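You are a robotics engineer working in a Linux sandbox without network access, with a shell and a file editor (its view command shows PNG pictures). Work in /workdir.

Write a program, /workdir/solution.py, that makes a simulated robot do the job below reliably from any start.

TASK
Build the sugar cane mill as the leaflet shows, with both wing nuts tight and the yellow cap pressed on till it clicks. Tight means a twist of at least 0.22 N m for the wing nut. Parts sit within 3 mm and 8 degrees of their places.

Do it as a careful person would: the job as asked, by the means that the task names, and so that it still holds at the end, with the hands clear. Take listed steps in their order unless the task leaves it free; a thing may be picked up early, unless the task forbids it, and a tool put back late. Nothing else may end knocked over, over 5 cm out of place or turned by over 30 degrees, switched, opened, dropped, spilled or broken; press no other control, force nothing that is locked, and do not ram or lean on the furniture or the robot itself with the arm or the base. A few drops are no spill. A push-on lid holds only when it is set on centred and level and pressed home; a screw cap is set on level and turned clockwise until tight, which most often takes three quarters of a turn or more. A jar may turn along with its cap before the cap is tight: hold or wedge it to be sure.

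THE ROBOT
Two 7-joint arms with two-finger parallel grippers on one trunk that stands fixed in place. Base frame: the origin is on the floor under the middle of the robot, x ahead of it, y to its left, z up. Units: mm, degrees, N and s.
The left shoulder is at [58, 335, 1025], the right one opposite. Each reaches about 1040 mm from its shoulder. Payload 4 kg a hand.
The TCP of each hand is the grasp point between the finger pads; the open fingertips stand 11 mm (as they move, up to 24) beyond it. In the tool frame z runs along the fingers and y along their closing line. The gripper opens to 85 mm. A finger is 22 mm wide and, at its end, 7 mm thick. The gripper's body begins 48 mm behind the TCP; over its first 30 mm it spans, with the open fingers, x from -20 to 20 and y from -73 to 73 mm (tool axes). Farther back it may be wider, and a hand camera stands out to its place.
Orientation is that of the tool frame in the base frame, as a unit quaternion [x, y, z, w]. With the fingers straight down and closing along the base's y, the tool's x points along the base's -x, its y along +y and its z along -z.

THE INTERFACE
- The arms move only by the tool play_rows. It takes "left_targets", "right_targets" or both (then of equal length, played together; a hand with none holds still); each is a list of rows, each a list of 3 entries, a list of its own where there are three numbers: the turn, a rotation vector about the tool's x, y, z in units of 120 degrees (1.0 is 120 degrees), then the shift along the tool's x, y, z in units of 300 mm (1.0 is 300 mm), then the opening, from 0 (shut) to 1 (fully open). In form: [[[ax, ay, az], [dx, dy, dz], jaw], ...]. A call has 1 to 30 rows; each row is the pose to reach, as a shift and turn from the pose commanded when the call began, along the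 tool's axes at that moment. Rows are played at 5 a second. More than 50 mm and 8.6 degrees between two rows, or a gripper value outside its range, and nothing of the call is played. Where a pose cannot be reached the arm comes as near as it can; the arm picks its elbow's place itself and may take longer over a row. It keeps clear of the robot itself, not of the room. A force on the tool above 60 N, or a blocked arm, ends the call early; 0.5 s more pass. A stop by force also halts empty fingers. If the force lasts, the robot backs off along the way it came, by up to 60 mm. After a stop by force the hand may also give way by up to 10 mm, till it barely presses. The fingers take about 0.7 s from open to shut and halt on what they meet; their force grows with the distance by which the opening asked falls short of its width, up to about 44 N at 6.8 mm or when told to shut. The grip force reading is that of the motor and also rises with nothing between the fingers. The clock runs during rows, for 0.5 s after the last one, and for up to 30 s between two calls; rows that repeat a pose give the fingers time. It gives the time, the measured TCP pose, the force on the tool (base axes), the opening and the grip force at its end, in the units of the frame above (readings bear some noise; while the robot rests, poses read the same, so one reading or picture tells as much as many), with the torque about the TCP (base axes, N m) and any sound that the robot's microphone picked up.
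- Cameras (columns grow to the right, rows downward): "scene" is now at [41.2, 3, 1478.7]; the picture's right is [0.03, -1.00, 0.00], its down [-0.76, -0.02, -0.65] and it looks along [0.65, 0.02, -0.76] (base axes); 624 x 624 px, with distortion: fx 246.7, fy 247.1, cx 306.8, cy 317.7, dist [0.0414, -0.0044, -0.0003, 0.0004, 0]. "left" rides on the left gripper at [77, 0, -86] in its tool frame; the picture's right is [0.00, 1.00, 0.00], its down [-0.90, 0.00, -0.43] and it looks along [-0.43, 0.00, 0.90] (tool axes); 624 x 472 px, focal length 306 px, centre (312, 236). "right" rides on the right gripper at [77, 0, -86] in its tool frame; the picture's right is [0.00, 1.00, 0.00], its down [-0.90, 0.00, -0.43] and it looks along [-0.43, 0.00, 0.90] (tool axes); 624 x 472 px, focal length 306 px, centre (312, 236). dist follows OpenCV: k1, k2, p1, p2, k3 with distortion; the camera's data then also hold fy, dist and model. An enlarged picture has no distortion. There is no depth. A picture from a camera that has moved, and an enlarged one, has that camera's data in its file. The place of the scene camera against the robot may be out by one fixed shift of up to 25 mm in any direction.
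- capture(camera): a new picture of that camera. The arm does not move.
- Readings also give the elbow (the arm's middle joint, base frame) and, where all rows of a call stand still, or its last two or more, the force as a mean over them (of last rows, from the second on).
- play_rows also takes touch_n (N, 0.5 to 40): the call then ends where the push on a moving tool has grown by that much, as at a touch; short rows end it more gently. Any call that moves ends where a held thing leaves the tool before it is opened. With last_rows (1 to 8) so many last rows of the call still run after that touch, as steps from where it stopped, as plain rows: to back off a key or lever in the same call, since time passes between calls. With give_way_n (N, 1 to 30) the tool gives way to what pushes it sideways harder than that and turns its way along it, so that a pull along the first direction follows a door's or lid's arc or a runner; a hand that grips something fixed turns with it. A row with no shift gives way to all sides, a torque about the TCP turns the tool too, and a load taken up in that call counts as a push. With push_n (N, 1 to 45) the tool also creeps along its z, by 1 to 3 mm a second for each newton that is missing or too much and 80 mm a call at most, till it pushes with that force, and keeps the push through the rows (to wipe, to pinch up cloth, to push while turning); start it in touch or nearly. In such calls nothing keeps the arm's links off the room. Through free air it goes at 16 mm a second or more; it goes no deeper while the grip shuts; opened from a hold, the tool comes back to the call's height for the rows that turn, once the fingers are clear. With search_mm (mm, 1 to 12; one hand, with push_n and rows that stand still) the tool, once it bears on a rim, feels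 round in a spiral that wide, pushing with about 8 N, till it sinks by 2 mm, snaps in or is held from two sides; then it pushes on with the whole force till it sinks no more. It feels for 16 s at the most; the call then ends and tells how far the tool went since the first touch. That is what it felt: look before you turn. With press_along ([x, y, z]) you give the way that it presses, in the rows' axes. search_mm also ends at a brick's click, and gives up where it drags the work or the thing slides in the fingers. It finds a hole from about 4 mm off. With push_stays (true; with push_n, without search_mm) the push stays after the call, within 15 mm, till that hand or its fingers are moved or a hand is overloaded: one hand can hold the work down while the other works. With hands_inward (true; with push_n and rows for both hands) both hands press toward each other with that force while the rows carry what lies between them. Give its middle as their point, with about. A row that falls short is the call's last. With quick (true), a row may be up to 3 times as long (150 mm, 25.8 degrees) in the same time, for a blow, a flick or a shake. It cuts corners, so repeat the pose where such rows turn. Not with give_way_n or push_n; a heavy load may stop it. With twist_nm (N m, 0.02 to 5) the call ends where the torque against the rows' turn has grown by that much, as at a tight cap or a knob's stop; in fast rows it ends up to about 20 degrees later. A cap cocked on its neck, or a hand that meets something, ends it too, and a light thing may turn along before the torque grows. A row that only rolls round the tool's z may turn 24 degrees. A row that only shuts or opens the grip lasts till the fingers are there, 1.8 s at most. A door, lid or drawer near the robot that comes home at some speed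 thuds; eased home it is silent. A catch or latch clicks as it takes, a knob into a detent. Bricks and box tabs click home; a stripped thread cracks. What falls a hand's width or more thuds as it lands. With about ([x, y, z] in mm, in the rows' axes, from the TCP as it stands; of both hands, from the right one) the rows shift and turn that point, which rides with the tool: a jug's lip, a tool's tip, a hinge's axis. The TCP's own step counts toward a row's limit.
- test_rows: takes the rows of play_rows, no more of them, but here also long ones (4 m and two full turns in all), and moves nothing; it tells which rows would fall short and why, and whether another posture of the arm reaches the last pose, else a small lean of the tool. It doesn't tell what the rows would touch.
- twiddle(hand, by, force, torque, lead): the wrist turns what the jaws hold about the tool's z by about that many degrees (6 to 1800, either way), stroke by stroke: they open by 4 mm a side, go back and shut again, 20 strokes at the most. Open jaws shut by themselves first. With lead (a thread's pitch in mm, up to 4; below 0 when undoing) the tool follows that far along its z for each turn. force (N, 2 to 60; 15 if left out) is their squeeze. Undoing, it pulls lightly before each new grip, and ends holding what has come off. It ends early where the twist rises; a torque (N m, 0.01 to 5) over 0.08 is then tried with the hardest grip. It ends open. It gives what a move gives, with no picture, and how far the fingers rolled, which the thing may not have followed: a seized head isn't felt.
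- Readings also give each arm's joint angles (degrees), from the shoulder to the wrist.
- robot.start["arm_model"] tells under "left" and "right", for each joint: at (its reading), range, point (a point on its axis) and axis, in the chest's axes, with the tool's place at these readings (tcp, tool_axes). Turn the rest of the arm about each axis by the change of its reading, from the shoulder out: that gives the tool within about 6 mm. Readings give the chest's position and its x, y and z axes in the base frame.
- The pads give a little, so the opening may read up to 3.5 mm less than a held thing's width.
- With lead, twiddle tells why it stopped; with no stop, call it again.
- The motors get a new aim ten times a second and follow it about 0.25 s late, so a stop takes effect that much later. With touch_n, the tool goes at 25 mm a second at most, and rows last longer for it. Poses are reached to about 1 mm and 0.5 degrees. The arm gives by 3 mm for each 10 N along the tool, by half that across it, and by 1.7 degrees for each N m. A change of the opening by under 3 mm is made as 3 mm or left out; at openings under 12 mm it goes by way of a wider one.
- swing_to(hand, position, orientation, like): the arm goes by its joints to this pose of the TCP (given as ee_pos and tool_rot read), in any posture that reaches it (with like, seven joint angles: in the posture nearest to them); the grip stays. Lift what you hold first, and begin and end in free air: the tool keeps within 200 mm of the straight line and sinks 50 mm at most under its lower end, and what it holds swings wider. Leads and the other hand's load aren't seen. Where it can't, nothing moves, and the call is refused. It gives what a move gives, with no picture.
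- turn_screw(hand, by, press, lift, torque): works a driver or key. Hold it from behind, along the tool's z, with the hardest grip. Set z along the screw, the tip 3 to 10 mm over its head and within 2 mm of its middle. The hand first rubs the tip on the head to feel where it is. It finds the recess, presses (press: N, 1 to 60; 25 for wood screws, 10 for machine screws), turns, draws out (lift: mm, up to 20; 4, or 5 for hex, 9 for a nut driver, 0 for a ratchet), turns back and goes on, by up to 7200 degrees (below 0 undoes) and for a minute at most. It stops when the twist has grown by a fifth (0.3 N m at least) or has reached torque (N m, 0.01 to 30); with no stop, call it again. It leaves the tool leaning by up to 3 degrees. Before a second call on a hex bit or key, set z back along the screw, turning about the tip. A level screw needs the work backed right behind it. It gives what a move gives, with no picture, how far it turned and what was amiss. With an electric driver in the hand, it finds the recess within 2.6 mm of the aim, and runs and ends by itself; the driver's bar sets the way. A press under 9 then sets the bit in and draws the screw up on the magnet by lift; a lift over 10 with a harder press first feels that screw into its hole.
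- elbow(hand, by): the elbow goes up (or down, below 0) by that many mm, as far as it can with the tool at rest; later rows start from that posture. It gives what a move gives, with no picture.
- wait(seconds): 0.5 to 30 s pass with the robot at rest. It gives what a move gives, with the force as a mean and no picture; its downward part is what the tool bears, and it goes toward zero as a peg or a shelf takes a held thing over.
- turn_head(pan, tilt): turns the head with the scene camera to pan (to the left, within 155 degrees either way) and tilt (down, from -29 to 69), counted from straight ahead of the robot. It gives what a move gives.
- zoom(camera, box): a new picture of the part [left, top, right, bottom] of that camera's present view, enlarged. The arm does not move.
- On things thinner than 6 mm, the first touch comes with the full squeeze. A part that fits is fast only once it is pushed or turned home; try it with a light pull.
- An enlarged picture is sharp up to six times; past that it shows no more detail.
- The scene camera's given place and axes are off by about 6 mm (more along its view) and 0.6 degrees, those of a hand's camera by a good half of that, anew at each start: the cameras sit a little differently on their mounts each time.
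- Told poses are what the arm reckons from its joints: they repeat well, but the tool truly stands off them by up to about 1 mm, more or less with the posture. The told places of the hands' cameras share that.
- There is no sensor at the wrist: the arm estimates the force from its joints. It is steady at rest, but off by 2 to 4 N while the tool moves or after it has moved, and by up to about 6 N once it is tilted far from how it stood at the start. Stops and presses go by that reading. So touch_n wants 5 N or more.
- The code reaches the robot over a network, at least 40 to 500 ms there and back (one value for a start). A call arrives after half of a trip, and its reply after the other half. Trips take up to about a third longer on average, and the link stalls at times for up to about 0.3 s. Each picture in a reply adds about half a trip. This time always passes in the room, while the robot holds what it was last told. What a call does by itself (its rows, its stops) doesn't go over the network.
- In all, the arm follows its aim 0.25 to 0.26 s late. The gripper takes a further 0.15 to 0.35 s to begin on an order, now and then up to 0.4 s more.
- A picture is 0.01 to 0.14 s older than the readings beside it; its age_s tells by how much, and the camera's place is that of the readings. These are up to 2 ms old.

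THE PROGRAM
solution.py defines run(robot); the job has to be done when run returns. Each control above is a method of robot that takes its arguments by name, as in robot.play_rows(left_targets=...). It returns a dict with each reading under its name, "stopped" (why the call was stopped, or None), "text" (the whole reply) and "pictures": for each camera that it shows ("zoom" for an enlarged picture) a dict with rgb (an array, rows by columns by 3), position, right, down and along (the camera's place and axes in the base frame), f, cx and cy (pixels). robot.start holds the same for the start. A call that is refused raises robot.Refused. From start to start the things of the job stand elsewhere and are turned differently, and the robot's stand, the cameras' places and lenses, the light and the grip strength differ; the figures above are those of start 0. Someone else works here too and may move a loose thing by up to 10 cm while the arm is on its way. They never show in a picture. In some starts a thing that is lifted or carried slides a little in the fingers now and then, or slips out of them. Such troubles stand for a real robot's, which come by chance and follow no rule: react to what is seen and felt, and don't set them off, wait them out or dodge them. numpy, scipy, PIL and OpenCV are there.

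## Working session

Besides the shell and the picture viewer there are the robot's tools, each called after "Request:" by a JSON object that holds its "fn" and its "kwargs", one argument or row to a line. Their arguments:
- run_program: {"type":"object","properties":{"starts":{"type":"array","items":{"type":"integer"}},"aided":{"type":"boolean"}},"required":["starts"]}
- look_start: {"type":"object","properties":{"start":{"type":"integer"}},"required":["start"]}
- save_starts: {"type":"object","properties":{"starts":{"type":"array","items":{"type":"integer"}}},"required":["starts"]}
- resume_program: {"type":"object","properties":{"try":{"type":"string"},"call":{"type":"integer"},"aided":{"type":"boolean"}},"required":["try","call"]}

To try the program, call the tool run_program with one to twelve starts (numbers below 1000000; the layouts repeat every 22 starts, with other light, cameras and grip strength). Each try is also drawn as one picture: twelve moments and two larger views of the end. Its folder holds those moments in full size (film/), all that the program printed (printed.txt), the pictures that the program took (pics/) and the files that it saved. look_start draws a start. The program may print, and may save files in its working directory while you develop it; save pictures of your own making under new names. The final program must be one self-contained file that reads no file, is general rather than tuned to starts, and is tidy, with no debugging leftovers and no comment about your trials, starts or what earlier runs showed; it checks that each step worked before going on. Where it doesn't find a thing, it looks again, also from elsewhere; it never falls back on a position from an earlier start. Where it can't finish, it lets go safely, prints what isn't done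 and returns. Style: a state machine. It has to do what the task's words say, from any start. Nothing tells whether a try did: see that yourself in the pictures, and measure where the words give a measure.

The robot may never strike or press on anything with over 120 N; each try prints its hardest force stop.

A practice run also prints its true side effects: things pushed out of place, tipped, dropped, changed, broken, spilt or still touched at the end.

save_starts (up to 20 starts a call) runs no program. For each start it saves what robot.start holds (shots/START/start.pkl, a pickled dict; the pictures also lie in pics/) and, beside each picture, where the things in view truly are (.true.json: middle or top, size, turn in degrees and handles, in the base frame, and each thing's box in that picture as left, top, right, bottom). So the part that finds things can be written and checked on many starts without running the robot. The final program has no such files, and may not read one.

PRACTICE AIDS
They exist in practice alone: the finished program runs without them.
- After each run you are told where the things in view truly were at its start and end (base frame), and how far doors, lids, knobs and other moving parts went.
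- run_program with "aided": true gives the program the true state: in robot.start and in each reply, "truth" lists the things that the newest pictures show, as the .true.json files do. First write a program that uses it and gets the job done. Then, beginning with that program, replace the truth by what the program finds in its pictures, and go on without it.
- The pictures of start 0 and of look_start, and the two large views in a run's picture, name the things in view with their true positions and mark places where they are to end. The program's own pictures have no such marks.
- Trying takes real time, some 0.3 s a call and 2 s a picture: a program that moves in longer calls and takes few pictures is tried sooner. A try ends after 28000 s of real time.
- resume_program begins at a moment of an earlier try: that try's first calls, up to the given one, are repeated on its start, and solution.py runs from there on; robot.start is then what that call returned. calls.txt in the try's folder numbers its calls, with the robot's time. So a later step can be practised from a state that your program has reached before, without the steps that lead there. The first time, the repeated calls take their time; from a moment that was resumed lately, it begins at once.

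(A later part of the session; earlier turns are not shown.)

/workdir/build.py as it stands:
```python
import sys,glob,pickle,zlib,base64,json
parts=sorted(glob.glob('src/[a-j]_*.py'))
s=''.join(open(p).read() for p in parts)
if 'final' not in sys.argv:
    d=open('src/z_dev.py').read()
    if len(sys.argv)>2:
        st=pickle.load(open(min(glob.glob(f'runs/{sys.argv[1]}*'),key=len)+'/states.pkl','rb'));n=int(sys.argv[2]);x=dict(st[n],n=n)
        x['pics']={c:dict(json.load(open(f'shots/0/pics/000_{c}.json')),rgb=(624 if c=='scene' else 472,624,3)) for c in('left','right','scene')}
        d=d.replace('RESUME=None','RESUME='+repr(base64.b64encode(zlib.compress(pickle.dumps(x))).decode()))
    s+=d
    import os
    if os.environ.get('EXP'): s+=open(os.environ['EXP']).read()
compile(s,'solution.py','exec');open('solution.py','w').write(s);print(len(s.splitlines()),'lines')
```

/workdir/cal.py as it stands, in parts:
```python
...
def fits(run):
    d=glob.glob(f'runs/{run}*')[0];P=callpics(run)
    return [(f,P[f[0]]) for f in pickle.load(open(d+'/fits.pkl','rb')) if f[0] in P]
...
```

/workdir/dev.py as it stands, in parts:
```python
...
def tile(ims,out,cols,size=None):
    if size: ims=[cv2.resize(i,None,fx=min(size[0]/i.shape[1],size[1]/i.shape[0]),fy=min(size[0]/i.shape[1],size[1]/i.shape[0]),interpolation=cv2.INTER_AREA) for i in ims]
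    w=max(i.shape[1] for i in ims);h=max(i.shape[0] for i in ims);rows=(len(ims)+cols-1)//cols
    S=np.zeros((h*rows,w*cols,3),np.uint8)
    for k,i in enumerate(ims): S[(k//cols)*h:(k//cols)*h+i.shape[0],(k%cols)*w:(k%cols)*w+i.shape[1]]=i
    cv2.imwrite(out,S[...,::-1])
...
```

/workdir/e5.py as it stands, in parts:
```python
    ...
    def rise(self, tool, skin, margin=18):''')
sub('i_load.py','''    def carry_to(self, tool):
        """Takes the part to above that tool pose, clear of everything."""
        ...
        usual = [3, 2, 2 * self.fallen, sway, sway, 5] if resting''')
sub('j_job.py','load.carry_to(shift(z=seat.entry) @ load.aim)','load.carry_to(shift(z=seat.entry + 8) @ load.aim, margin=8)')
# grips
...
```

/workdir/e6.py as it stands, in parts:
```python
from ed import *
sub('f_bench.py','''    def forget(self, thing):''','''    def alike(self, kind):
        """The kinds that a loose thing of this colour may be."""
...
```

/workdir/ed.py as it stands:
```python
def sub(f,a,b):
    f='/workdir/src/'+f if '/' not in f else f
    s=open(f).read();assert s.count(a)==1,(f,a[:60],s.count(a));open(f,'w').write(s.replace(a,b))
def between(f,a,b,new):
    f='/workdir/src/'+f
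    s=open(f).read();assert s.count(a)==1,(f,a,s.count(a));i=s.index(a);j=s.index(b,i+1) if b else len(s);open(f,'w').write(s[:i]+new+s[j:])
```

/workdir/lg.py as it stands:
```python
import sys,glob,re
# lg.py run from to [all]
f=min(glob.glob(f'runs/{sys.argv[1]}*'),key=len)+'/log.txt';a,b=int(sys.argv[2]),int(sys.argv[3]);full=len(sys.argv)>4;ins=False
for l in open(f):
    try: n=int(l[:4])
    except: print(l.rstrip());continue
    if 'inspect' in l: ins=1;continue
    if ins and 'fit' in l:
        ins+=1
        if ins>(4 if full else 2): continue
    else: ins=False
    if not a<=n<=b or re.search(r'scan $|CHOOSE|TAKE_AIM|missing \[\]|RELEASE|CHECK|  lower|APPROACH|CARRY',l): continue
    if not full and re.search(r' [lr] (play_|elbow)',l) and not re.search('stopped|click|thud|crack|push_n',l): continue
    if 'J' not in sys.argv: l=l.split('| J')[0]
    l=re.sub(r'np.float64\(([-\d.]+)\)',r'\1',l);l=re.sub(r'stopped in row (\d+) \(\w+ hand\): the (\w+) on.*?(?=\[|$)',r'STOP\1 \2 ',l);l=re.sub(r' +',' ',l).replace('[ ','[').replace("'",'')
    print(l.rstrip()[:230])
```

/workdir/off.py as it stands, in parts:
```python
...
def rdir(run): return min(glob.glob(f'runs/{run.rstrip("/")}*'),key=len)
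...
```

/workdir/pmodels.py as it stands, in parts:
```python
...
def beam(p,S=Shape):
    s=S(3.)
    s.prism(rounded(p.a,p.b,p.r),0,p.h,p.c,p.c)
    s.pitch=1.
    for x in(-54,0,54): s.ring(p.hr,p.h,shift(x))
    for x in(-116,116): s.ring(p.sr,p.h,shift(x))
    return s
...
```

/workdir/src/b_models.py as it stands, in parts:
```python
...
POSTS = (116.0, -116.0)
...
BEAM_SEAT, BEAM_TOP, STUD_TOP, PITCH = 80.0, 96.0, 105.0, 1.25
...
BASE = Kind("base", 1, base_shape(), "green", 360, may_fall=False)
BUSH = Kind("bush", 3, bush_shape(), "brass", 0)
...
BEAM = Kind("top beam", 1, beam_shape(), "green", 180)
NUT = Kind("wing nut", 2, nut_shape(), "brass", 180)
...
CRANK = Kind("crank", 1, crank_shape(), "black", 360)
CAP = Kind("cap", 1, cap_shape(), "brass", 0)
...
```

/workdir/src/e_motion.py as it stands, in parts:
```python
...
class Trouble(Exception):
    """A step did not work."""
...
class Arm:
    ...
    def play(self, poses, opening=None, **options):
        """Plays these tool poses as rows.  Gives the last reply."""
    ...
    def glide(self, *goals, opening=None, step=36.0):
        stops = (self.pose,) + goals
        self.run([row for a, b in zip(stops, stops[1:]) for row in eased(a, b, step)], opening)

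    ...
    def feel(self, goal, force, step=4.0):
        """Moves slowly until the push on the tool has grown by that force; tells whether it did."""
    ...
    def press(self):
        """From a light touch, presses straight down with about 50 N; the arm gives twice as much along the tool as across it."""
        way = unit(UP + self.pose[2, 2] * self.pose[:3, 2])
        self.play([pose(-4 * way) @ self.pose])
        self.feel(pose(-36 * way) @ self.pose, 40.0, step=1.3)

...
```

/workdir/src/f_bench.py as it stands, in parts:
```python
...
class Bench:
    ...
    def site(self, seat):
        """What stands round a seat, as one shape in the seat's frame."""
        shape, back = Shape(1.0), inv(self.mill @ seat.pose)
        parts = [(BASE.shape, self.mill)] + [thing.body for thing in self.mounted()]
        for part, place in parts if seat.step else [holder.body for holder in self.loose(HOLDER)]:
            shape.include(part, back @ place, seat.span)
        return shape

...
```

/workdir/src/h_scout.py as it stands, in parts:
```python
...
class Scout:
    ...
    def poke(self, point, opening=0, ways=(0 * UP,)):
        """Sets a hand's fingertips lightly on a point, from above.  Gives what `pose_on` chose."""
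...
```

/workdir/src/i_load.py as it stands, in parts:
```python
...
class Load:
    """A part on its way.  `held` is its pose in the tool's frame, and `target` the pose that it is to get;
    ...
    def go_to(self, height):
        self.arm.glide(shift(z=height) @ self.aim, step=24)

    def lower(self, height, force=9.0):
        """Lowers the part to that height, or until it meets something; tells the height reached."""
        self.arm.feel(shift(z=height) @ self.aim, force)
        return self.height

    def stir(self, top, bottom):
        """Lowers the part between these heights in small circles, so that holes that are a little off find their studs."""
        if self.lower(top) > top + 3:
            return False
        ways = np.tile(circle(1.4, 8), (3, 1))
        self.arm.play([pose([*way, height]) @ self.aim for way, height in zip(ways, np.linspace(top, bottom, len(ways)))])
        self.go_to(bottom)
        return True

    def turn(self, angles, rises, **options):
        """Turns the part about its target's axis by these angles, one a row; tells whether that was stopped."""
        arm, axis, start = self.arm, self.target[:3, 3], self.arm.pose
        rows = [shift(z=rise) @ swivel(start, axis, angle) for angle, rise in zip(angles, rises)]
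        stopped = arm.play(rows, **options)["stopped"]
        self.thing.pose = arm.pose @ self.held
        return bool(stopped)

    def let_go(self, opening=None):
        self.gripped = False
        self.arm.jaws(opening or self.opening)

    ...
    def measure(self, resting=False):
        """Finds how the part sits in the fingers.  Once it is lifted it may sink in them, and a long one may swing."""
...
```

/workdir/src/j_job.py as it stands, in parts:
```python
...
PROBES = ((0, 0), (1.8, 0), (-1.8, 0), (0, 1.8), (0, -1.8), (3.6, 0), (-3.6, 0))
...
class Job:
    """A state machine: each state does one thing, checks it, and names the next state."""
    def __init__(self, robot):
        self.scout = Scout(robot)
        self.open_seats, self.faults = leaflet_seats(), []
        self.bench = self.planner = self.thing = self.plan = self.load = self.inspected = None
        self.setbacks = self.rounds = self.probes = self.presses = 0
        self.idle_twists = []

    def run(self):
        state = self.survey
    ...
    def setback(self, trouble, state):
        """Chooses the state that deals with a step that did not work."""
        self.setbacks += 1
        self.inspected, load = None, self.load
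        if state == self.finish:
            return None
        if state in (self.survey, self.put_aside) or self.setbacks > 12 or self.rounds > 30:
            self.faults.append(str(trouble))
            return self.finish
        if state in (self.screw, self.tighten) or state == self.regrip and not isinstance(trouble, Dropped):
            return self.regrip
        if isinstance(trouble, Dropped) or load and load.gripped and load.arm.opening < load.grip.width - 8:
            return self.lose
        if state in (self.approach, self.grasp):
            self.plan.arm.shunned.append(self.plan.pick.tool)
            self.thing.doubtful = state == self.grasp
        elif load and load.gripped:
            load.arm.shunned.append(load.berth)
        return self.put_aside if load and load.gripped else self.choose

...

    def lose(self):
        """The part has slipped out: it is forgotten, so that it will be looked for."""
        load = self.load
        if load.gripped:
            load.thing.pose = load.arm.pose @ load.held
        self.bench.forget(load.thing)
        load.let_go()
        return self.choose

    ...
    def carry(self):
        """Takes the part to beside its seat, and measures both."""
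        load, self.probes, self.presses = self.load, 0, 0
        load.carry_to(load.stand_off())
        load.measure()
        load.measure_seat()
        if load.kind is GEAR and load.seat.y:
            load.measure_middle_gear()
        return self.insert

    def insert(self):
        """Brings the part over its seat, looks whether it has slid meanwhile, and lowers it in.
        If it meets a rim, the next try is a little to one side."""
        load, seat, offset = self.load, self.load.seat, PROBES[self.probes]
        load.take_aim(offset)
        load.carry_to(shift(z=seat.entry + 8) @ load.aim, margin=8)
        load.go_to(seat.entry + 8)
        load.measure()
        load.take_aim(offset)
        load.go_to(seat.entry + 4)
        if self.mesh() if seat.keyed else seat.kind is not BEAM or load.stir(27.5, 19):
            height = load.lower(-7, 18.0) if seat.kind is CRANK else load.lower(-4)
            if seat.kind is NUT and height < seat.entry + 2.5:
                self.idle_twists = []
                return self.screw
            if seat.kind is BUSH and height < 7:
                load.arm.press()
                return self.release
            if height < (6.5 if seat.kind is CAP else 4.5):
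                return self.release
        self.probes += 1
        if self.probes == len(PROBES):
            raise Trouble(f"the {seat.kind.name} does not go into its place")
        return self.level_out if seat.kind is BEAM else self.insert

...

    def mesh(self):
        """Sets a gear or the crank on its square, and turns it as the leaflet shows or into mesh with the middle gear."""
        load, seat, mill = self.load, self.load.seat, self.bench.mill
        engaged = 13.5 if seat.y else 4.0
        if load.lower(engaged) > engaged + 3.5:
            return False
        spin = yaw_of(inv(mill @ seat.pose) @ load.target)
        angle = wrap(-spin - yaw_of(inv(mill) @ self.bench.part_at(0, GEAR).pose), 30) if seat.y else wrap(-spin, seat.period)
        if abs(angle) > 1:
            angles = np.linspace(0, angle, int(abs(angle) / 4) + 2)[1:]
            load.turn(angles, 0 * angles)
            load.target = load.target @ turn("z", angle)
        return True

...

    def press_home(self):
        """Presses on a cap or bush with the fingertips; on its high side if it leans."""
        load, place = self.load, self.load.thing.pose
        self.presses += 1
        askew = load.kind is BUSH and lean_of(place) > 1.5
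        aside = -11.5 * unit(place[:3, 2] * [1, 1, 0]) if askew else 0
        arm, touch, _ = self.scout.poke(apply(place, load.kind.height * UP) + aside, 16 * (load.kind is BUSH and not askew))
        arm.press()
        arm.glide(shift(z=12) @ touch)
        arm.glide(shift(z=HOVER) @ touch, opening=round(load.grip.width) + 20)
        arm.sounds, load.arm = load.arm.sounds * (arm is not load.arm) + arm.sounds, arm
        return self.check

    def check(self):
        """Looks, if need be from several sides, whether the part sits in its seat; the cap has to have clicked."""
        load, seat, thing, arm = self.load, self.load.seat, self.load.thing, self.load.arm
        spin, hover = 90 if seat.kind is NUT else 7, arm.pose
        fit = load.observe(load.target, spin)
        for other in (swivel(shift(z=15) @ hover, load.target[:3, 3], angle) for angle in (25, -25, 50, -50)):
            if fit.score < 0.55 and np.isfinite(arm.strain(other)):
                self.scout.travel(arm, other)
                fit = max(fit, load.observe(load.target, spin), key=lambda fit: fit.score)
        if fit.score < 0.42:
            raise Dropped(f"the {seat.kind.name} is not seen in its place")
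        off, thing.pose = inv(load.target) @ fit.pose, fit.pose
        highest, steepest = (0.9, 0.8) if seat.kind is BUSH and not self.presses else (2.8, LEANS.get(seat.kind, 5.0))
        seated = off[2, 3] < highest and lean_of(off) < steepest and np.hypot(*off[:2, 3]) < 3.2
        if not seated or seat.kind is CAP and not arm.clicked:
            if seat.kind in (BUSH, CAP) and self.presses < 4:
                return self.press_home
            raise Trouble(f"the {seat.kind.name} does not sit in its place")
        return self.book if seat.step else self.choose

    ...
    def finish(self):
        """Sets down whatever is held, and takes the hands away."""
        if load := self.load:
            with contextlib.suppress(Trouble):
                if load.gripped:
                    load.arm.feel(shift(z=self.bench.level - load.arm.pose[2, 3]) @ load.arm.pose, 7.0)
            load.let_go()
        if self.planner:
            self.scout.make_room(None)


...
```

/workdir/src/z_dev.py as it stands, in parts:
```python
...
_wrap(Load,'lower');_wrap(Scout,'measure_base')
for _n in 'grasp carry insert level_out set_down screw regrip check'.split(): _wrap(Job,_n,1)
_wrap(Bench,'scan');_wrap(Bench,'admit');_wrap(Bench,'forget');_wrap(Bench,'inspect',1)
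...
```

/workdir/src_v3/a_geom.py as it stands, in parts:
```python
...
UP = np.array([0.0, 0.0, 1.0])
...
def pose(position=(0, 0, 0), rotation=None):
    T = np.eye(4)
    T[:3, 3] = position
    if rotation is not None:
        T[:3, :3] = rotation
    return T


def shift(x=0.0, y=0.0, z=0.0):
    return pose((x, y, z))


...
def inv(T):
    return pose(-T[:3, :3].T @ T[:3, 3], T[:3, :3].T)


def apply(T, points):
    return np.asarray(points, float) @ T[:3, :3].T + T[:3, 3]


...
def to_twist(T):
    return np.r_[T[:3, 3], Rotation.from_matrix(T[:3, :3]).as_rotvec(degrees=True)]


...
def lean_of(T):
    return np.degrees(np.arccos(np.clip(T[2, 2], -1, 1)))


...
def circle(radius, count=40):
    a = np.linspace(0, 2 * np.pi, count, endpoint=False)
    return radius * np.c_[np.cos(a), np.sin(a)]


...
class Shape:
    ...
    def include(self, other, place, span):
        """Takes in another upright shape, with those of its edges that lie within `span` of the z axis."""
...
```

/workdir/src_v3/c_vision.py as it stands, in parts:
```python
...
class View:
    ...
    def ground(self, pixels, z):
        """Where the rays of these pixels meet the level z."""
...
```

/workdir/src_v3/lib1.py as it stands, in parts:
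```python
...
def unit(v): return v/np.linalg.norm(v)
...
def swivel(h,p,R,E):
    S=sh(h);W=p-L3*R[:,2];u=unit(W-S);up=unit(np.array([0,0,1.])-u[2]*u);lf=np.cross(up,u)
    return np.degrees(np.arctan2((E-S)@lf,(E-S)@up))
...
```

```bash
cd /workdir && python - <<'E'
from ed import *
sub('f_bench.py','''        """What stands round a seat, as one shape in the seat's frame."""''','''        """What stands round a seat, as one shape in the seat's frame.  The rollers may lean, so they are no guide for the beam."""''')
sub('f_bench.py','''            shape.include(part, back @ place, seat.span)''','''            shape.include(part, back @ place, seat.span * (seat.kind is not BEAM or part is BASE.shape))''')
between('i_load.py','    def stir(self','    def turn(self','''    def stir(self, top, bottom):
        """Lowers the part between these heights in small circles, so that holes that are a little off find their studs."""
        if self.lower(top) < top + 3:
            ways = np.tile(circle(1.4, 8), (3, 1))
            self.arm.play([pose([*way, height]) @ self.aim for way, height in zip(ways, np.linspace(top, bottom, len(ways)))])
            self.go_to(bottom)

''')
between('j_job.py','        if self.mesh() if seat.keyed','    def mesh(self)','''        if seat.kind is BEAM:
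            return self.thread
        if not seat.keyed or self.mesh():
            height = load.lower(-7, 18.0) if seat.kind is CRANK else load.lower(-4)
            if seat.kind is NUT and height < seat.entry + 2.5:
                self.idle_twists = []
                return self.screw
            if seat.kind is BUSH and height < 7:
                load.arm.press()
                return self.release
            if height < (6.5 if seat.kind is CAP else 4.5):
                return self.release
        self.probes += 1
        return self.insert

    def thread(self):
        """Lowers the beam just onto its studs, and looks whether both have entered, since farther down it would jam.
        An end that is perched on its stud is lifted off, and tried a little to one side."""
        load = self.load
        load.stir(27.5, 19.5)
        load.measure()
        ends = apply(load.thing.pose, [[x, 0, 0] for x in POSTS])
        heights = ends[:, 2] - load.target[2, 3]
        perched = heights > STUD_TOP - BEAM_SEAT - 2.7
        if not perched.any():
            load.lower(-4)
            return self.release
        load.arm.glide(shift(z=heights.max() + 4) @ load.aim, step=4)
        if perched.all():
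            self.probes += 1
        else:
            self.misses += perched
            misses = self.misses[perched.argmax()]
            load.socket = swivel(load.socket, ends[perched.argmin()], 0.6 * misses * (-1) ** misses)
        return self.insert

''')
sub('j_job.py','''        load, seat, offset = self.load, self.load.seat, PROBES[self.probes]
''','''        load, seat = self.load, self.load.seat
        if self.probes == len(PROBES) or self.misses.max() > 4:
            raise Trouble(f"the {seat.kind.name} does not go into its place")
        offset = PROBES[self.probes]
''')
sub('j_job.py','''        load, self.probes, self.presses = self.load, 0, 0
''','''        load, self.probes, self.presses, self.misses = self.load, 0, 0, np.zeros(2, int)
''')
sub('j_job.py','''        self.idle_twists = []

    def run''','''        self.idle_twists, self.misses = [], np.zeros(2, int)

    def run''')
sub('j_job.py','''        if state in (self.survey, self.put_aside) or self.setbacks > 12 or self.rounds > 30:
            self.faults.append(str(trouble))
            return self.finish
''','''        if state == self.survey or self.setbacks > 12 or self.rounds > 30:
            self.faults.append(str(trouble))
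            return self.finish
        if state == self.put_aside and not isinstance(trouble, Dropped):
            return self.abandon
''')
sub('j_job.py','''    def lose(self):
        """The part has slipped out: it is forgotten, so that it will be looked for."""''','''    def abandon(self):
        """A part that cannot be taken anywhere is set down on what is below it."""
        self.load.ground()
        return self.lose

    def lose(self):
        """The part has slipped out or is given up: it is forgotten, so that it will be looked for."""''')
between('j_job.py','        if load := self.load:','        if self.planner:','''        if load := self.load:
            load.ground()
            load.let_go()
''')
sub('i_load.py','''    def let_go(self''','''    def ground(self):
        """Lowers a part that is still gripped until it rests on something."""
        with contextlib.suppress(Trouble):
            if self.gripped:
                self.arm.feel(shift(z=self.bench.level - self.arm.pose[2, 3]) @ self.arm.pose, 7.0)

    def let_go(self''')
between('j_job.py','    def press_home(self)','        arm.press()\n        arm.glide(shift(z=12)','''    def press_home(self):
        """Presses on a cap, a bush or the beam with the fingertips; on its high side if it leans."""
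        load, place = self.load, self.load.thing.pose
        self.presses += 1
        askew = load.kind is BUSH and lean_of(place) > 1.5
        aside = -11.5 * unit(place[:3, 2] * [1, 1, 0]) if askew else 0
        if load.kind is BEAM:
            aside = 88 * np.copysign(1, place[2, 0]) * place[:3, 0]
        arm, touch, _ = self.scout.poke(apply(place, load.kind.height * UP) + aside, 16 * (load.kind is BUSH and not askew))
''')
sub('j_job.py','if seat.kind in (BUSH, CAP) and self.presses < 4:','if seat.kind in (BUSH, BEAM, CAP) and self.presses < 4:')
sub('z_dev.py','insert level_out set_down','insert thread abandon set_down')
E
grep -n "def observe" -A9 src/i_load.py | head -3; cat > /tmp/exp.py <<'E'

_ERR=[(0,0,0),(0,0,1.3),(0,2.8,0.0),(2.4,0,0),(0,-1.5,-1.2),(0,0,0)]
_K=[0];_S=[None]
_ms=Load.measure_seat
def _ms2(s):
    _ms(s);_S[0]=s.socket
Load.measure_seat=_ms2
_low=Load.lower
class _In(BaseException): pass
def _low2(s,h,f=9.0):
    if h==-4 and _K[0]<len(_ERR)-1: raise _In
    return _low(s,h,f)
Load.lower=_low2
_th=Job.thread
def _th2(j):
    try: r=_th(j);print('  thread ->',r.__name__,j.misses,j.probes,'pitch %.1f'%np.degrees(j.load.thing.pose[2,0]),'h %.1f'%j.load.height);return r
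    except _In:
        print('IN',_ERR[_K[0]],j.misses,j.probes,'pitch %.1f'%np.degrees(j.load.thing.pose[2,0]),to_twist(inv(_S[0])@j.load.socket));_K[0]+=1;e=_ERR[_K[0]]
        if _K[0]==1: _S[0]=j.load.socket
        j.load.socket=_S[0]@shift(e[0],e[1])@turn('z',e[2]);j.misses*=0;j.probes=0;j.load.go_to(30);return j.insert
Job.thread=_th2
_bk=Job.book
Job.book=lambda j:print('BOOKED')
E
EXP=/tmp/exp.py python build.py 029_start24 207
```

```text
160:    def observe(self, place, spin):
161-        """Fits the released part near that place, whose turn is known within `spin` degrees."""
162-        points, others = apply(place, self.kind.hull.points), self.bench.bodies(self.thing)
2673 lines
```

Request:
{"fn": "resume_program", "kwargs": {
  "try": "029_start24",
  "call": 207
}}

```text
start 24: the program ran to its end; ended at 772 s after 141 calls; force stops 0; side effects: none; picture: runs/031_start24/film.png
truly, at the start (base frame, mm): brass bush middle [767.0, 142.0, 729.0], turned -108.0 degrees; short roller middle [808.0, 470.0, 782.0], turned 122.0 degrees; red gear wheel middle [642.0, -229.0, 731.0], turned -31.0 degrees; brass bush middle [794.0, -325.0, 729.0], turned 52.0 degrees; long drive roller middle [462.0, 440.0, 745.0], turned 89.0 degrees; red gear wheel middle [784.0, -188.0, 731.0], turned -139.0 degrees; brass bush middle [468.0, -50.0, 729.0], turned -21.0 degrees; short roller middle [735.0, 41.0, 782.0], turned -112.0 degrees; red gear wheel middle [513.0, -418.0, 731.0], turned 64.0 degrees; cane guide middle [589.0, 302.0, 759.0], turned 0.0 degrees; top beam middle [534.0, 57.0, 728.0], turned 89.0 degrees; mill crank middle [635.0, -411.0, 755.0], turned 147.0 degrees; wing nut middle [764.0, 268.0, 730.0], turned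 -102.0 degrees; wing nut middle [471.0, 220.0, 730.0], turned 111.0 degrees; yellow shaft cap middle [596.0, -307.0, 728.0], turned 11.0 degrees
truly, at the end (base frame, mm): short roller middle [641.0, -13.0, 816.0], turned 105.0 degrees; red gear wheel middle [642.0, -229.0, 731.0], turned -31.0 degrees; long drive roller middle [640.0, 40.0, 829.0], turned -87.0 degrees; red gear wheel middle [784.0, -188.0, 731.0], turned -139.0 degrees; short roller middle [641.0, 94.0, 815.0], turned -75.0 degrees; red gear wheel middle [513.0, -418.0, 731.0], turned 64.0 degrees; cane guide middle [599.0, 68.0, 795.0], turned 90.0 degrees; top beam middle [641.0, 41.0, 848.0], turned 90.0 degrees; mill crank middle [635.0, -411.0, 755.0], turned 147.0 degrees; wing nut middle [764.0, 268.0, 730.0], turned -102.0 degrees; wing nut middle [471.0, 220.0, 730.0], turned 111.0 degrees; yellow shaft cap middle [596.0, -307.0, 728.0], turned 11.0 degrees; leaflet middle [979.0, -45.0, 853.0], turned -95.0 degrees; wooden roller holder middle [590.0, 413.0, 731.0], turned -90.0 degrees
IN (0, 0, 0) [0 0] 0 pitch -0.4 [0. 0. 0. 0. 0. 0.]
  thread -> insert [0 1] 0 pitch -2.5 h 28.0
IN (0, 0, 1.3) [0 1] 0 pitch -1.9 [ 0.   1.2  0.  -0.   0.   0.7]
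IN (0, 2.8, 0.0) [0 0] 0 pitch -0.4 [ 0.   2.8 -0.   0.   0.   0. ]
  thread -> insert [1 0] 0 pitch 0.7 h 25.6
  thread -> insert [2 0] 0 pitch 0.7 h 25.2
  thread -> insert [3 0] 0 pitch 0.6 h 24.8
  thread -> insert [3 0] 1 pitch 0.8 h 25.5
  thread -> insert [4 0] 1 pitch 1.9 h 28.9
IN (2.4, 0, 0) [4 0] 1 pitch -0.3 [ 2.4  2.5  0.   0.  -0.   1.2]
  thread -> insert [1 0] 0 pitch 1.9 h 28.0
  thread -> insert [2 0] 0 pitch 2.0 h 29.0
IN (0, -1.5, -1.2) [2 0] 0 pitch 0.9 [ 0.  -0.3  0.   0.  -0.  -0.6]
  thread -> release [0 0] 0 pitch 0.1 h -1.4
BOOKED
Not done: step 5, the top beam is not mounted.
Not done: step 6, the wing nut is not mounted.
Not done: step 6, the wing nut is not mounted.
Not done: step 7, the gear is not mounted.
Not done: step 7, the gear is not mounted.
Not done: step 7, the gear is not mounted.
Not done: step 8, the crank is not mounted.
Not done: step 9, the cap is not mounted.
end: calls 348 time 771.8 real 487 cpu 20
```

```bash
cd /workdir && cat > v5.py <<'E'
from off import *
import sys
run=sys.argv[1];F=pickle.load(open(rdir(run)+'/fits.pkl','rb'))
sock=None
for n,name,cam,tool,place,score in F:
    if name is None: sock=place
    elif name=='top beam' and sock is not None:
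        e=apply(place,[[116,0,0],[-116,0,0]]);h=e[:,2]-sock[2,3]
        if h.max()<45: print(n,'%.2f'%score,h.round(1),'xy',apply(inv(sock),e)[:,:2].ravel().round(1),'roll %.1f'%np.degrees(place[2,1]))
E
python v5.py 031; python lg.py 031 268 282 all | cut -c1-150
```

```text
226 0.82 [19.6 21.1] xy [ 116.3   -1.1 -115.7   -1.1] roll -1.0
235 0.83 [13.8 24. ] xy [ 114.6    0.1 -117.2   -3. ] roll -1.6
244 0.83 [15.5 22.8] xy [ 115.3    0.9 -116.6   -0.6] roll -0.7
253 0.79 [19.1 21. ] xy [ 115.6    0.9 -116.4    1.5] roll 0.4
263 0.78 [25.1 22. ] xy [ 117.1   -0.5 -114.9   -1.5] roll -0.3
272 0.79 [25.1 21.9] xy [ 116.8   -1.6 -115.2   -1.5] roll -0.2
281 0.78 [24.1 21.8] xy [ 116.7   -0.  -115.3   -1. ] roll -1.0
290 0.80 [26.5 23.1] xy [ 118.3   -5.3 -113.7   -0.5] roll -0.3
299 0.82 [26.6 18. ] xy [ 116.3   -6.2 -115.5   -1. ] roll 0.0
308 0.82 [18.9 20.3] xy [ 115.6    0.6 -116.5   -1.3] roll -0.4
317 0.82 [25.8 16.9] xy [ 116.    -3.  -115.9   -0.9] roll 0.1
326 0.81 [26.6 17.4] xy [ 116.3   -7.8 -115.5   -0.4] roll 0.1
335 0.81 [21.5 18.5] xy [ 115.5   -1.4 -116.6   -0.6] roll 0.1
344 0.82 [19.8 19.9] xy [ 115.4   -1.1 -116.7   -1.2] roll -0.8
348 0.76 [ 0. -0.] xy [ 116.    -1.  -116.    -1.1] roll -0.0
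348 0.77 [-0.9  0.5] xy [ 115.9   -0.4 -116.    -0.6] roll 2.4
 268 619.0 r play_ 1 [640.5 7.9 940.5] w42.1 F [1.2 -1.8 -2.7] Tz-0.18
 268 619.0 THREAD
 269 622.7 r play_ 11 {touch_n: 9.0} [641.4 8.7 899.5] w42.1 F [-0.5 -0.6 -1.7] Tz-0.22
 269 622.7 -> 28.31
 270 628.2 r play_ 24 [641.1 6.2 893.7] w42.1 F [-3.4 -3.5 1.1] Tz0.03
 271 629.2 r play_ 1 [641.2 6.1 893.7] w42.1 F [-2.5 -4.2 1. ] Tz0.10
 272 629.2 fit top beam 0.79 342 [0. -0.1 0. 0.4 0.7 0.2]
 273 631.2 r play_ 2 [641.5 7.7 896.4] w42.1 F [-0.2 -2.8 -2.4] Tz0.11
 273 631.2 INSERT top beam
 274 633.7 r play_ 5 [640. 9.6 944.9] w42.1 F [1.4 0.4 -3.3] Tz-0.03
 275 634.7 r play_ 1 [640. 8.6 944.3] w42.1 F [1.5 0.9 -3.2] Tz-0.03
 276 634.7 fit top beam 0.78 350 [0. 0.1 0. -0.8 0.4 0.1]
 277 636.4 r play_ 1 [639.9 8.7 941. ] w42.1 F [2.7 0.4 -2.5] Tz-0.08
 277 636.4 THREAD
 278 640.1 r play_ 11 {touch_n: 9.0} [639.3 9.1 899.8] w42.1 F [1.4 -0.1 -2.4] Tz-0.12
 278 640.1 -> 28.51
 279 645.6 r play_ 24 [640.1 6.3 893.6] w42.1 F [-1. -3.6 0.6] Tz-0.20
 280 646.6 r play_ 1 [639.8 6.1 893.3] w42.1 F [0.8 -3.5 0.4] Tz-0.14
 281 646.6 fit top beam 0.78 336 [0. -0.1 0. 0.7 0.5 -0.1]
 282 648.5 r play_ 2 [639.4 8.4 896.3] w42.1 F [3.5 -1. -3.1] Tz-0.15
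 282 648.5 INSERT top beam
```

```bash
cd /workdir && python - <<'E'
from ed import *
sub('j_job.py','''        ends = apply(load.thing.pose, [[x, 0, 0] for x in POSTS])
        heights = ends[:, 2] - load.target[2, 3]
        perched = heights > STUD_TOP - BEAM_SEAT - 2.7
        if not perched.any():
            load.lower(-4)
            return self.release
        load.arm.glide(shift(z=heights.max() + 4) @ load.aim, step=4)
        if perched.all():
            self.probes += 1
        else:
            self.misses += perched
            misses = self.misses[perched.argmax()]
            load.socket = swivel(load.socket, ends[perched.argmin()], 0.6 * misses * (-1) ** misses)
        return self.insert
''','''        ends = apply(load.arm.measured @ load.held, [[x, 0, 0] for x in POSTS])
        heights = ends[:, 2] - load.target[2, 3]
        if heights.max() < 22.3:
            load.lower(-4)
            return self.release
        load.arm.glide(shift(z=heights.max() + 4) @ load.aim, step=4)
        if heights.min() > 20.3:
            self.probes += 1
        else:
            self.misses[heights.argmax()] += 1
            misses = self.misses[heights.argmax()]
            load.socket = swivel(load.socket, ends[heights.argmin()], 0.6 * misses * (-1) ** misses)
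        return self.insert
''')
E
python build.py
```

```text
2649 lines
```

Request:
{"fn": "run_program", "kwargs": {
  "starts": [46,58,48,49,51,52,54,60]
}}

```text
start 46: the program ran to its end; ended at 1338 s after 504 calls; force stops 0; side effects: none; picture: runs/032_start46/film.png
truly, at the start (base frame, mm): brass bush middle [767.0, 142.0, 729.0], turned -108.0 degrees; short roller middle [808.0, 470.0, 782.0], turned 122.0 degrees; red gear wheel middle [642.0, -229.0, 731.0], turned -31.0 degrees; brass bush middle [794.0, -325.0, 729.0], turned 52.0 degrees; long drive roller middle [462.0, 440.0, 745.0], turned 89.0 degrees; red gear wheel middle [784.0, -188.0, 731.0], turned -139.0 degrees; brass bush middle [468.0, -50.0, 729.0], turned -21.0 degrees; short roller middle [735.0, 41.0, 782.0], turned -112.0 degrees; red gear wheel middle [512.0, -418.0, 731.0], turned 64.0 degrees; cane guide middle [589.0, 302.0, 759.0], turned 0.0 degrees; top beam middle [534.0, 56.0, 728.0], turned 89.0 degrees; mill crank middle [635.0, -412.0, 755.0], turned 147.0 degrees; wing nut middle [764.0, 268.0, 730.0], turned -102.0 degrees; wing nut middle [471.0, 220.0, 730.0], turned 111.0 degrees; yellow shaft cap middle [596.0, -307.0, 728.0], turned 11.0 degrees
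truly, at the end (base frame, mm): short roller middle [640.0, -14.0, 815.0], turned 105.0 degrees; red gear wheel middle [640.0, 93.0, 867.0], turned 15.0 degrees; long drive roller middle [640.0, 40.0, 829.0], turned -89.0 degrees; red gear wheel middle [640.0, 39.0, 867.0], turned -90.0 degrees; short roller middle [640.0, 93.0, 815.0], turned -75.0 degrees; red gear wheel middle [640.0, -15.0, 867.0], turned 105.0 degrees; cane guide middle [598.0, 67.0, 795.0], turned 90.0 degrees; top beam middle [640.0, 39.0, 848.0], turned 90.0 degrees; mill crank middle [684.0, 40.0, 911.0], turned 1.0 degrees; wing nut middle [640.0, -76.0, 866.0], turned 25.0 degrees; wing nut middle [640.0, 156.0, 866.0], turned 105.0 degrees; yellow shaft cap middle [640.0, 39.0, 904.0], turned 10.0 degrees; wooden roller holder middle [588.0, 411.0, 731.0], turned -90.0 degrees
end: calls 504 time 1338.0 real 1696 cpu 197

start 58: the program ran to its end; ended at 1154 s after 516 calls; force stops 0; side effects: none; picture: runs/032_start58/film.png
truly, at the start (base frame, mm): brass bush middle [751.0, 213.0, 729.0], turned 12.0 degrees; short roller middle [504.0, 95.0, 782.0], turned -18.0 degrees; red gear wheel middle [534.0, -301.0, 731.0], turned 137.0 degrees; brass bush middle [533.0, -105.0, 729.0], turned -35.0 degrees; long drive roller middle [844.0, 411.0, 796.0], turned 105.0 degrees; red gear wheel middle [851.0, -446.0, 731.0], turned -78.0 degrees; brass bush middle [671.0, -354.0, 729.0], turned -133.0 degrees; short roller middle [733.0, 485.0, 782.0], turned -79.0 degrees; red gear wheel middle [595.0, -488.0, 731.0], turned 113.0 degrees; cane guide middle [553.0, 232.0, 759.0], turned -3.0 degrees; top beam middle [760.0, 24.0, 728.0], turned 99.0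 degrees; mill crank middle [536.0, -210.0, 755.0], turned -2.0 degrees; wing nut middle [846.0, 273.0, 730.0], turned 125.0 degrees; wing nut middle [477.0, 325.0, 730.0], turned 93.0 degrees; yellow shaft cap middle [696.0, -450.0, 728.0], turned 128.0 degrees; wooden roller holder middle [559.0, 342.0, 731.0], turned -93.0 degrees
truly, at the end (base frame, mm): short roller middle [641.0, 44.0, 815.0], turned -75.0 degrees; red gear wheel middle [642.0, -65.0, 867.0], turned 105.0 degrees; long drive roller middle [641.0, -10.0, 829.0], turned 91.0 degrees; red gear wheel middle [641.0, 44.0, 867.0], turned -75.0 degrees; short roller middle [641.0, -64.0, 815.0], turned -75.0 degrees; red gear wheel middle [641.0, -10.0, 867.0], turned 90.0 degrees; cane guide middle [598.0, 16.0, 795.0], turned 90.0 degrees; top beam middle [641.0, -11.0, 848.0], turned 90.0 degrees; mill crank middle [685.0, -9.0, 911.0], turned 1.0 degrees; wing nut middle [640.0, -126.0, 866.0], turned 22.0 degrees; wing nut middle [640.0, 106.0, 866.0], turned 115.0 degrees; yellow shaft cap middle [642.0, -10.0, 904.0], turned 142.0 degrees; wooden roller holder middle [559.0, 342.0, 731.0], turned -93.0 degrees; pan support middle [590.0, 870.0, 742.0], turned -94.0 degrees
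setback 458 check the crank does not sit in its place 
end: calls 516 time 1153.5 real 1567 cpu 237

start 48: the program ran to its end; ended at 1261 s after 491 calls; force stops 0; side effects: none; picture: runs/032_start48/film.png
truly, at the start (base frame, mm): brass bush middle [826.0, 271.0, 729.0], turned -34.0 degrees; short roller middle [624.0, 435.0, 782.0], turned -56.0 degrees; red gear wheel middle [795.0, -277.0, 731.0], turned -105.0 degrees; brass bush middle [742.0, 92.0, 729.0], turned -143.0 degrees; long drive roller middle [548.0, 186.0, 796.0], turned -158.0 degrees; red gear wheel middle [786.0, -13.0, 731.0], turned 167.0 degrees; brass bush middle [669.0, -259.0, 729.0], turned 88.0 degrees; short roller middle [736.0, 478.0, 782.0], turned 135.0 degrees; red gear wheel middle [565.0, -390.0, 731.0], turned -14.0 degrees; cane guide middle [496.0, 275.0, 759.0], turned -6.0 degrees; top beam middle [489.0, -8.0, 728.0], turned -93.0 degrees; mill crank middle [508.0, -258.0, 755.0], turned 52.0 degrees; wing nut middle [735.0, 304.0, 730.0], turned 62.0 degrees; wing nut middle [725.0, 580.0, 730.0], turned 114.0 degrees; yellow shaft cap middle [593.0, -465.0, 728.0], turned -81.0 degrees; wooden roller holder middle [508.0, 384.0, 731.0], turned -96.0 degrees
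truly, at the end (base frame, mm): short roller middle [640.0, -14.0, 815.0], turned -75.0 degrees; red gear wheel middle [640.0, 40.0, 867.0], turned -90.0 degrees; long drive roller middle [640.0, 40.0, 829.0], turned 180.0 degrees; red gear wheel middle [640.0, 95.0, 867.0], turned -166.0 degrees; short roller middle [640.0, 94.0, 815.0], turned 105.0 degrees; red gear wheel middle [639.0, -13.0, 867.0], turned 15.0 degrees; cane guide middle [598.0, 67.0, 795.0], turned -90.0 degrees; top beam middle [640.0, 40.0, 848.0], turned -90.0 degrees; mill crank middle [684.0, 40.0, 911.0], turned 0.0 degrees; wing nut middle [640.0, 156.0, 866.0], turned -1.0 degrees; wing nut middle [640.0, -76.0, 866.0], turned 39.0 degrees; yellow shaft cap middle [640.0, 40.0, 904.0], turned -52.0 degrees; wooden roller holder middle [508.0, 384.0, 731.0], turned -96.0 degrees
end: calls 491 time 1260.7 real 1566 cpu 184

start 49: the program ran to its end; ended at 1134 s after 503 calls; force stops 0; side effects: none; picture: runs/032_start49/film.png
truly, at the start (base frame, mm): brass bush middle [777.0, 413.0, 729.0], turned 3.0 degrees; short roller middle [755.0, 316.0, 782.0], turned -62.0 degrees; red gear wheel middle [777.0, 6.0, 731.0], turned 87.0 degrees; brass bush middle [500.0, -259.0, 729.0], turned -176.0 degrees; long drive roller middle [702.0, 469.0, 745.0], turned -91.0 degrees; red gear wheel middle [710.0, -207.0, 731.0], turned -139.0 degrees; brass bush middle [591.0, -143.0, 729.0], turned -2.0 degrees; short roller middle [766.0, 206.0, 782.0], turned 157.0 degrees; red gear wheel middle [593.0, -353.0, 731.0], turned 116.0 degrees; cane guide middle [565.0, 355.0, 759.0], turned -1.0 degrees; top beam middle [486.0, 89.0, 728.0], turned -93.0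 degrees; mill crank middle [571.0, 135.0, 755.0], turned 102.0 degrees; wing nut middle [486.0, 571.0, 730.0], turned -177.0 degrees; wing nut middle [653.0, 373.0, 730.0], turned -139.0 degrees; yellow shaft cap middle [561.0, -213.0, 728.0], turned -105.0 degrees; wooden roller holder middle [565.0, 465.0, 731.0], turned -91.0 degrees
truly, at the end (base frame, mm): short roller middle [640.0, 36.0, 815.0], turned -75.0 degrees; red gear wheel middle [640.0, 90.0, 867.0], turned 89.0 degrees; long drive roller middle [640.0, 90.0, 829.0], turned 90.0 degrees; red gear wheel middle [640.0, 144.0, 867.0], turned -75.0 degrees; short roller middle [640.0, 144.0, 815.0], turned -165.0 degrees; red gear wheel middle [640.0, 37.0, 867.0], turned 105.0 degrees; cane guide middle [598.0, 117.0, 795.0], turned -90.0 degrees; top beam middle [640.0, 90.0, 848.0], turned -90.0 degrees; mill crank middle [685.0, 89.0, 911.0], turned 0.0 degrees; wing nut middle [640.0, 206.0, 866.0], turned 165.0 degrees; wing nut middle [640.0, -26.0, 866.0], turned 139.0 degrees; yellow shaft cap middle [641.0, 90.0, 904.0], turned -45.0 degrees; wooden roller holder middle [565.0, 465.0, 731.0], turned -91.0 degrees
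end: calls 503 time 1133.5 real 1600 cpu 284

start 51: the program ran to its end; ended at 1196 s after 492 calls; force stops 0; side effects: none; picture: runs/032_start51/film.png
truly, at the start (base frame, mm): brass bush middle [769.0, 289.0, 729.0], turned -25.0 degrees; short roller middle [497.0, 470.0, 782.0], turned 3.0 degrees; red gear wheel middle [565.0, -431.0, 731.0], turned -96.0 degrees; brass bush middle [474.0, -365.0, 729.0], turned -160.0 degrees; long drive roller middle [847.0, 206.0, 796.0], turned 1.0 degrees; red gear wheel middle [510.0, -557.0, 731.0], turned -151.0 degrees; brass bush middle [790.0, -252.0, 729.0], turned 115.0 degrees; short roller middle [786.0, -91.0, 782.0], turned -77.0 degrees; red gear wheel middle [673.0, -359.0, 731.0], turned 57.0 degrees; cane guide middle [554.0, 142.0, 759.0], turned -4.0 degrees; top beam middle [525.0, -41.0, 728.0], turned -96.0 degrees; mill crank middle [510.0, -257.0, 755.0], turned 70.0 degrees; wing nut middle [464.0, 232.0, 730.0], turned -40.0 degrees; wing nut middle [729.0, 185.0, 730.0], turned -54.0 degrees; yellow shaft cap middle [780.0, -183.0, 728.0], turned -90.0 degrees; wooden roller holder middle [562.0, 252.0, 731.0], turned -94.0 degrees
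truly, at the end (base frame, mm): short roller middle [640.0, -6.0, 815.0], turned 16.0 degrees; red gear wheel middle [639.0, -115.0, 867.0], turned -75.0 degrees; long drive roller middle [640.0, -61.0, 829.0], turned 0.0 degrees; red gear wheel middle [640.0, -61.0, 867.0], turned -180.0 degrees; short roller middle [640.0, -115.0, 815.0], turned -75.0 degrees; red gear wheel middle [640.0, -7.0, 867.0], turned 105.0 degrees; cane guide middle [598.0, -34.0, 795.0], turned 90.0 degrees; top beam middle [640.0, -61.0, 848.0], turned -90.0 degrees; mill crank middle [684.0, -61.0, 911.0], turned 0.0 degrees; wing nut middle [640.0, 56.0, 866.0], turned -60.0 degrees; wing nut middle [640.0, -176.0, 866.0], turned -157.0 degrees; yellow shaft cap middle [640.0, -61.0, 904.0], turned -76.0 degrees; pan support middle [590.0, 820.0, 742.0], turned -94.0 degrees
end: calls 492 time 1196.2 real 1493 cpu 182

start 52: the program ran to its end; ended at 1194 s after 498 calls; force stops 0; side effects: none; picture: runs/032_start52/film.png
truly, at the start (base frame, mm): brass bush middle [736.0, 23.0, 729.0], turned 13.0 degrees; short roller middle [675.0, 217.0, 782.0], turned 64.0 degrees; red gear wheel middle [762.0, -452.0, 731.0], turned -37.0 degrees; brass bush middle [689.0, -326.0, 729.0], turned 103.0 degrees; long drive roller middle [574.0, 556.0, 796.0], turned 176.0 degrees; red gear wheel middle [492.0, -274.0, 731.0], turned -49.0 degrees; brass bush middle [745.0, -297.0, 729.0], turned -110.0 degrees; short roller middle [465.0, 314.0, 782.0], turned -102.0 degrees; red gear wheel middle [687.0, -220.0, 731.0], turned 92.0 degrees; cane guide middle [550.0, 257.0, 759.0], turned 0.0 degrees; top beam middle [527.0, -36.0, 728.0], turned 97.0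 degrees; mill crank middle [714.0, -97.0, 755.0], turned 83.0 degrees; wing nut middle [780.0, 81.0, 730.0], turned 93.0 degrees; wing nut middle [642.0, 326.0, 730.0], turned -126.0 degrees; yellow shaft cap middle [633.0, -379.0, 728.0], turned -166.0 degrees; wooden roller holder middle [550.0, 367.0, 731.0], turned -90.0 degrees
truly, at the end (base frame, mm): short roller middle [641.0, -14.0, 815.0], turned 105.0 degrees; red gear wheel middle [641.0, 39.0, 867.0], turned 0.0 degrees; long drive roller middle [641.0, 39.0, 829.0], turned 180.0 degrees; red gear wheel middle [641.0, -15.0, 867.0], turned -75.0 degrees; short roller middle [640.0, 93.0, 815.0], turned -75.0 degrees; red gear wheel middle [641.0, 93.0, 867.0], turned 105.0 degrees; cane guide middle [599.0, 66.0, 795.0], turned 90.0 degrees; top beam middle [641.0, 39.0, 848.0], turned 90.0 degrees; mill crank middle [685.0, 38.0, 911.0], turned 0.0 degrees; wing nut middle [640.0, -76.0, 866.0], turned 40.0 degrees; wing nut middle [640.0, 156.0, 866.0], turned 129.0 degrees; yellow shaft cap middle [642.0, 39.0, 904.0], turned -152.0 degrees; wooden roller holder middle [550.0, 367.0, 731.0], turned -90.0 degrees
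end: calls 498 time 1194.2 real 1487 cpu 181

start 54: the program ran to its end; ended at 1329 s after 598 calls; force stops 0; side effects: none; picture: runs/032_start54/film.png
truly, at the start (base frame, mm): brass bush middle [665.0, 335.0, 729.0], turned -99.0 degrees; short roller middle [660.0, 274.0, 745.0], turned 83.0 degrees; red gear wheel middle [503.0, -225.0, 731.0], turned -170.0 degrees; brass bush middle [670.0, -376.0, 729.0], turned 134.0 degrees; long drive roller middle [737.0, 355.0, 796.0], turned 11.0 degrees; red gear wheel middle [773.0, -458.0, 731.0], turned 142.0 degrees; brass bush middle [672.0, -455.0, 729.0], turned 19.0 degrees; short roller middle [784.0, 109.0, 782.0], turned -85.0 degrees; red gear wheel middle [517.0, -570.0, 731.0], turned 107.0 degrees; cane guide middle [531.0, 161.0, 759.0], turned -4.0 degrees; top beam middle [525.0, -24.0, 728.0], turned 77.0 degrees; mill crank middle [537.0, -382.0, 755.0], turned -150.0 degrees; wing nut middle [681.0, 170.0, 730.0], turned 145.0 degrees; wing nut middle [457.0, 309.0, 730.0], turned 80.0 degrees; yellow shaft cap middle [657.0, -284.0, 728.0], turned -117.0 degrees; wooden roller holder middle [539.0, 271.0, 731.0], turned -94.0 degrees
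truly, at the end (base frame, mm): short roller middle [640.0, -114.0, 815.0], turned 14.0 degrees; red gear wheel middle [639.0, -113.0, 867.0], turned -166.0 degrees; long drive roller middle [640.0, -60.0, 829.0], turned 0.0 degrees; red gear wheel middle [639.0, -5.0, 867.0], turned -164.0 degrees; short roller middle [640.0, -6.0, 815.0], turned -75.0 degrees; red gear wheel middle [640.0, -60.0, 867.0], turned 90.0 degrees; cane guide middle [597.0, -33.0, 795.0], turned 90.0 degrees; top beam middle [640.0, -60.0, 848.0], turned 90.0 degrees; mill crank middle [684.0, -59.0, 911.0], turned 0.0 degrees; wing nut middle [640.0, -176.0, 866.0], turned 31.0 degrees; wing nut middle [640.0, 56.0, 866.0], turned 115.0 degrees; yellow shaft cap middle [640.0, -60.0, 904.0], turned -118.0 degrees; pan support middle [590.0, 820.0, 742.0], turned -94.0 degrees
setback 159 insert the short roller does not go into its place 
setback 543 check the crank does not sit in its place 
end: calls 598 time 1329.4 real 1861 cpu 338

start 60: the program ran to its end; ended at 1117 s after 475 calls; force stops 0; side effects: none; picture: runs/032_start60/film.png
truly, at the start (base frame, mm): brass bush middle [681.0, 579.0, 729.0], turned -47.0 degrees; short roller middle [421.0, 656.0, 782.0], turned -105.0 degrees; red gear wheel middle [895.0, 249.0, 731.0], turned 59.0 degrees; brass bush middle [649.0, 538.0, 729.0], turned 10.0 degrees; long drive roller middle [155.0, 786.0, 796.0], turned 67.0 degrees; red gear wheel middle [747.0, 478.0, 731.0], turned 48.0 degrees; brass bush middle [743.0, 274.0, 729.0], turned -141.0 degrees; short roller middle [431.0, 843.0, 782.0], turned 41.0 degrees; red gear wheel middle [764.0, 130.0, 731.0], turned 105.0 degrees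; cane guide middle [318.0, 533.0, 759.0], turned 41.0 degrees; top beam middle [460.0, 430.0, 728.0], turned -53.0 degrees; mill crank middle [594.0, 266.0, 755.0], turned -125.0 degrees; wing nut middle [371.0, 812.0, 730.0], turned 80.0 degrees; wing nut middle [481.0, 741.0, 730.0], turned -100.0 degrees; yellow shaft cap middle [917.0, 88.0, 728.0], turned -74.0 degrees; wooden roller holder middle [245.0, 616.0, 731.0], turned -49.0 degrees
truly, at the end (base frame, mm): short roller middle [604.0, 442.0, 816.0], turned -120.0 degrees; red gear wheel middle [529.0, 519.0, 867.0], turned 60.0 degrees; long drive roller middle [567.0, 481.0, 829.0], turned 45.0 degrees; red gear wheel middle [605.0, 442.0, 867.0], turned 60.0 degrees; short roller middle [528.0, 519.0, 815.0], turned 60.0 degrees; red gear wheel middle [567.0, 481.0, 867.0], turned 135.0 degrees; cane guide middle [517.0, 470.0, 795.0], turned 135.0 degrees; top beam middle [566.0, 481.0, 848.0], turned -45.0 degrees; mill crank middle [599.0, 512.0, 911.0], turned 45.0 degrees; wing nut middle [483.0, 563.0, 866.0], turned 38.0 degrees; wing nut middle [648.0, 399.0, 866.0], turned -164.0 degrees; yellow shaft cap middle [567.0, 481.0, 904.0], turned 30.0 degrees; wooden roller holder middle [245.0, 616.0, 731.0], turned -48.0 degrees
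end: calls 475 time 1117.4 real 1468 cpu 193
```

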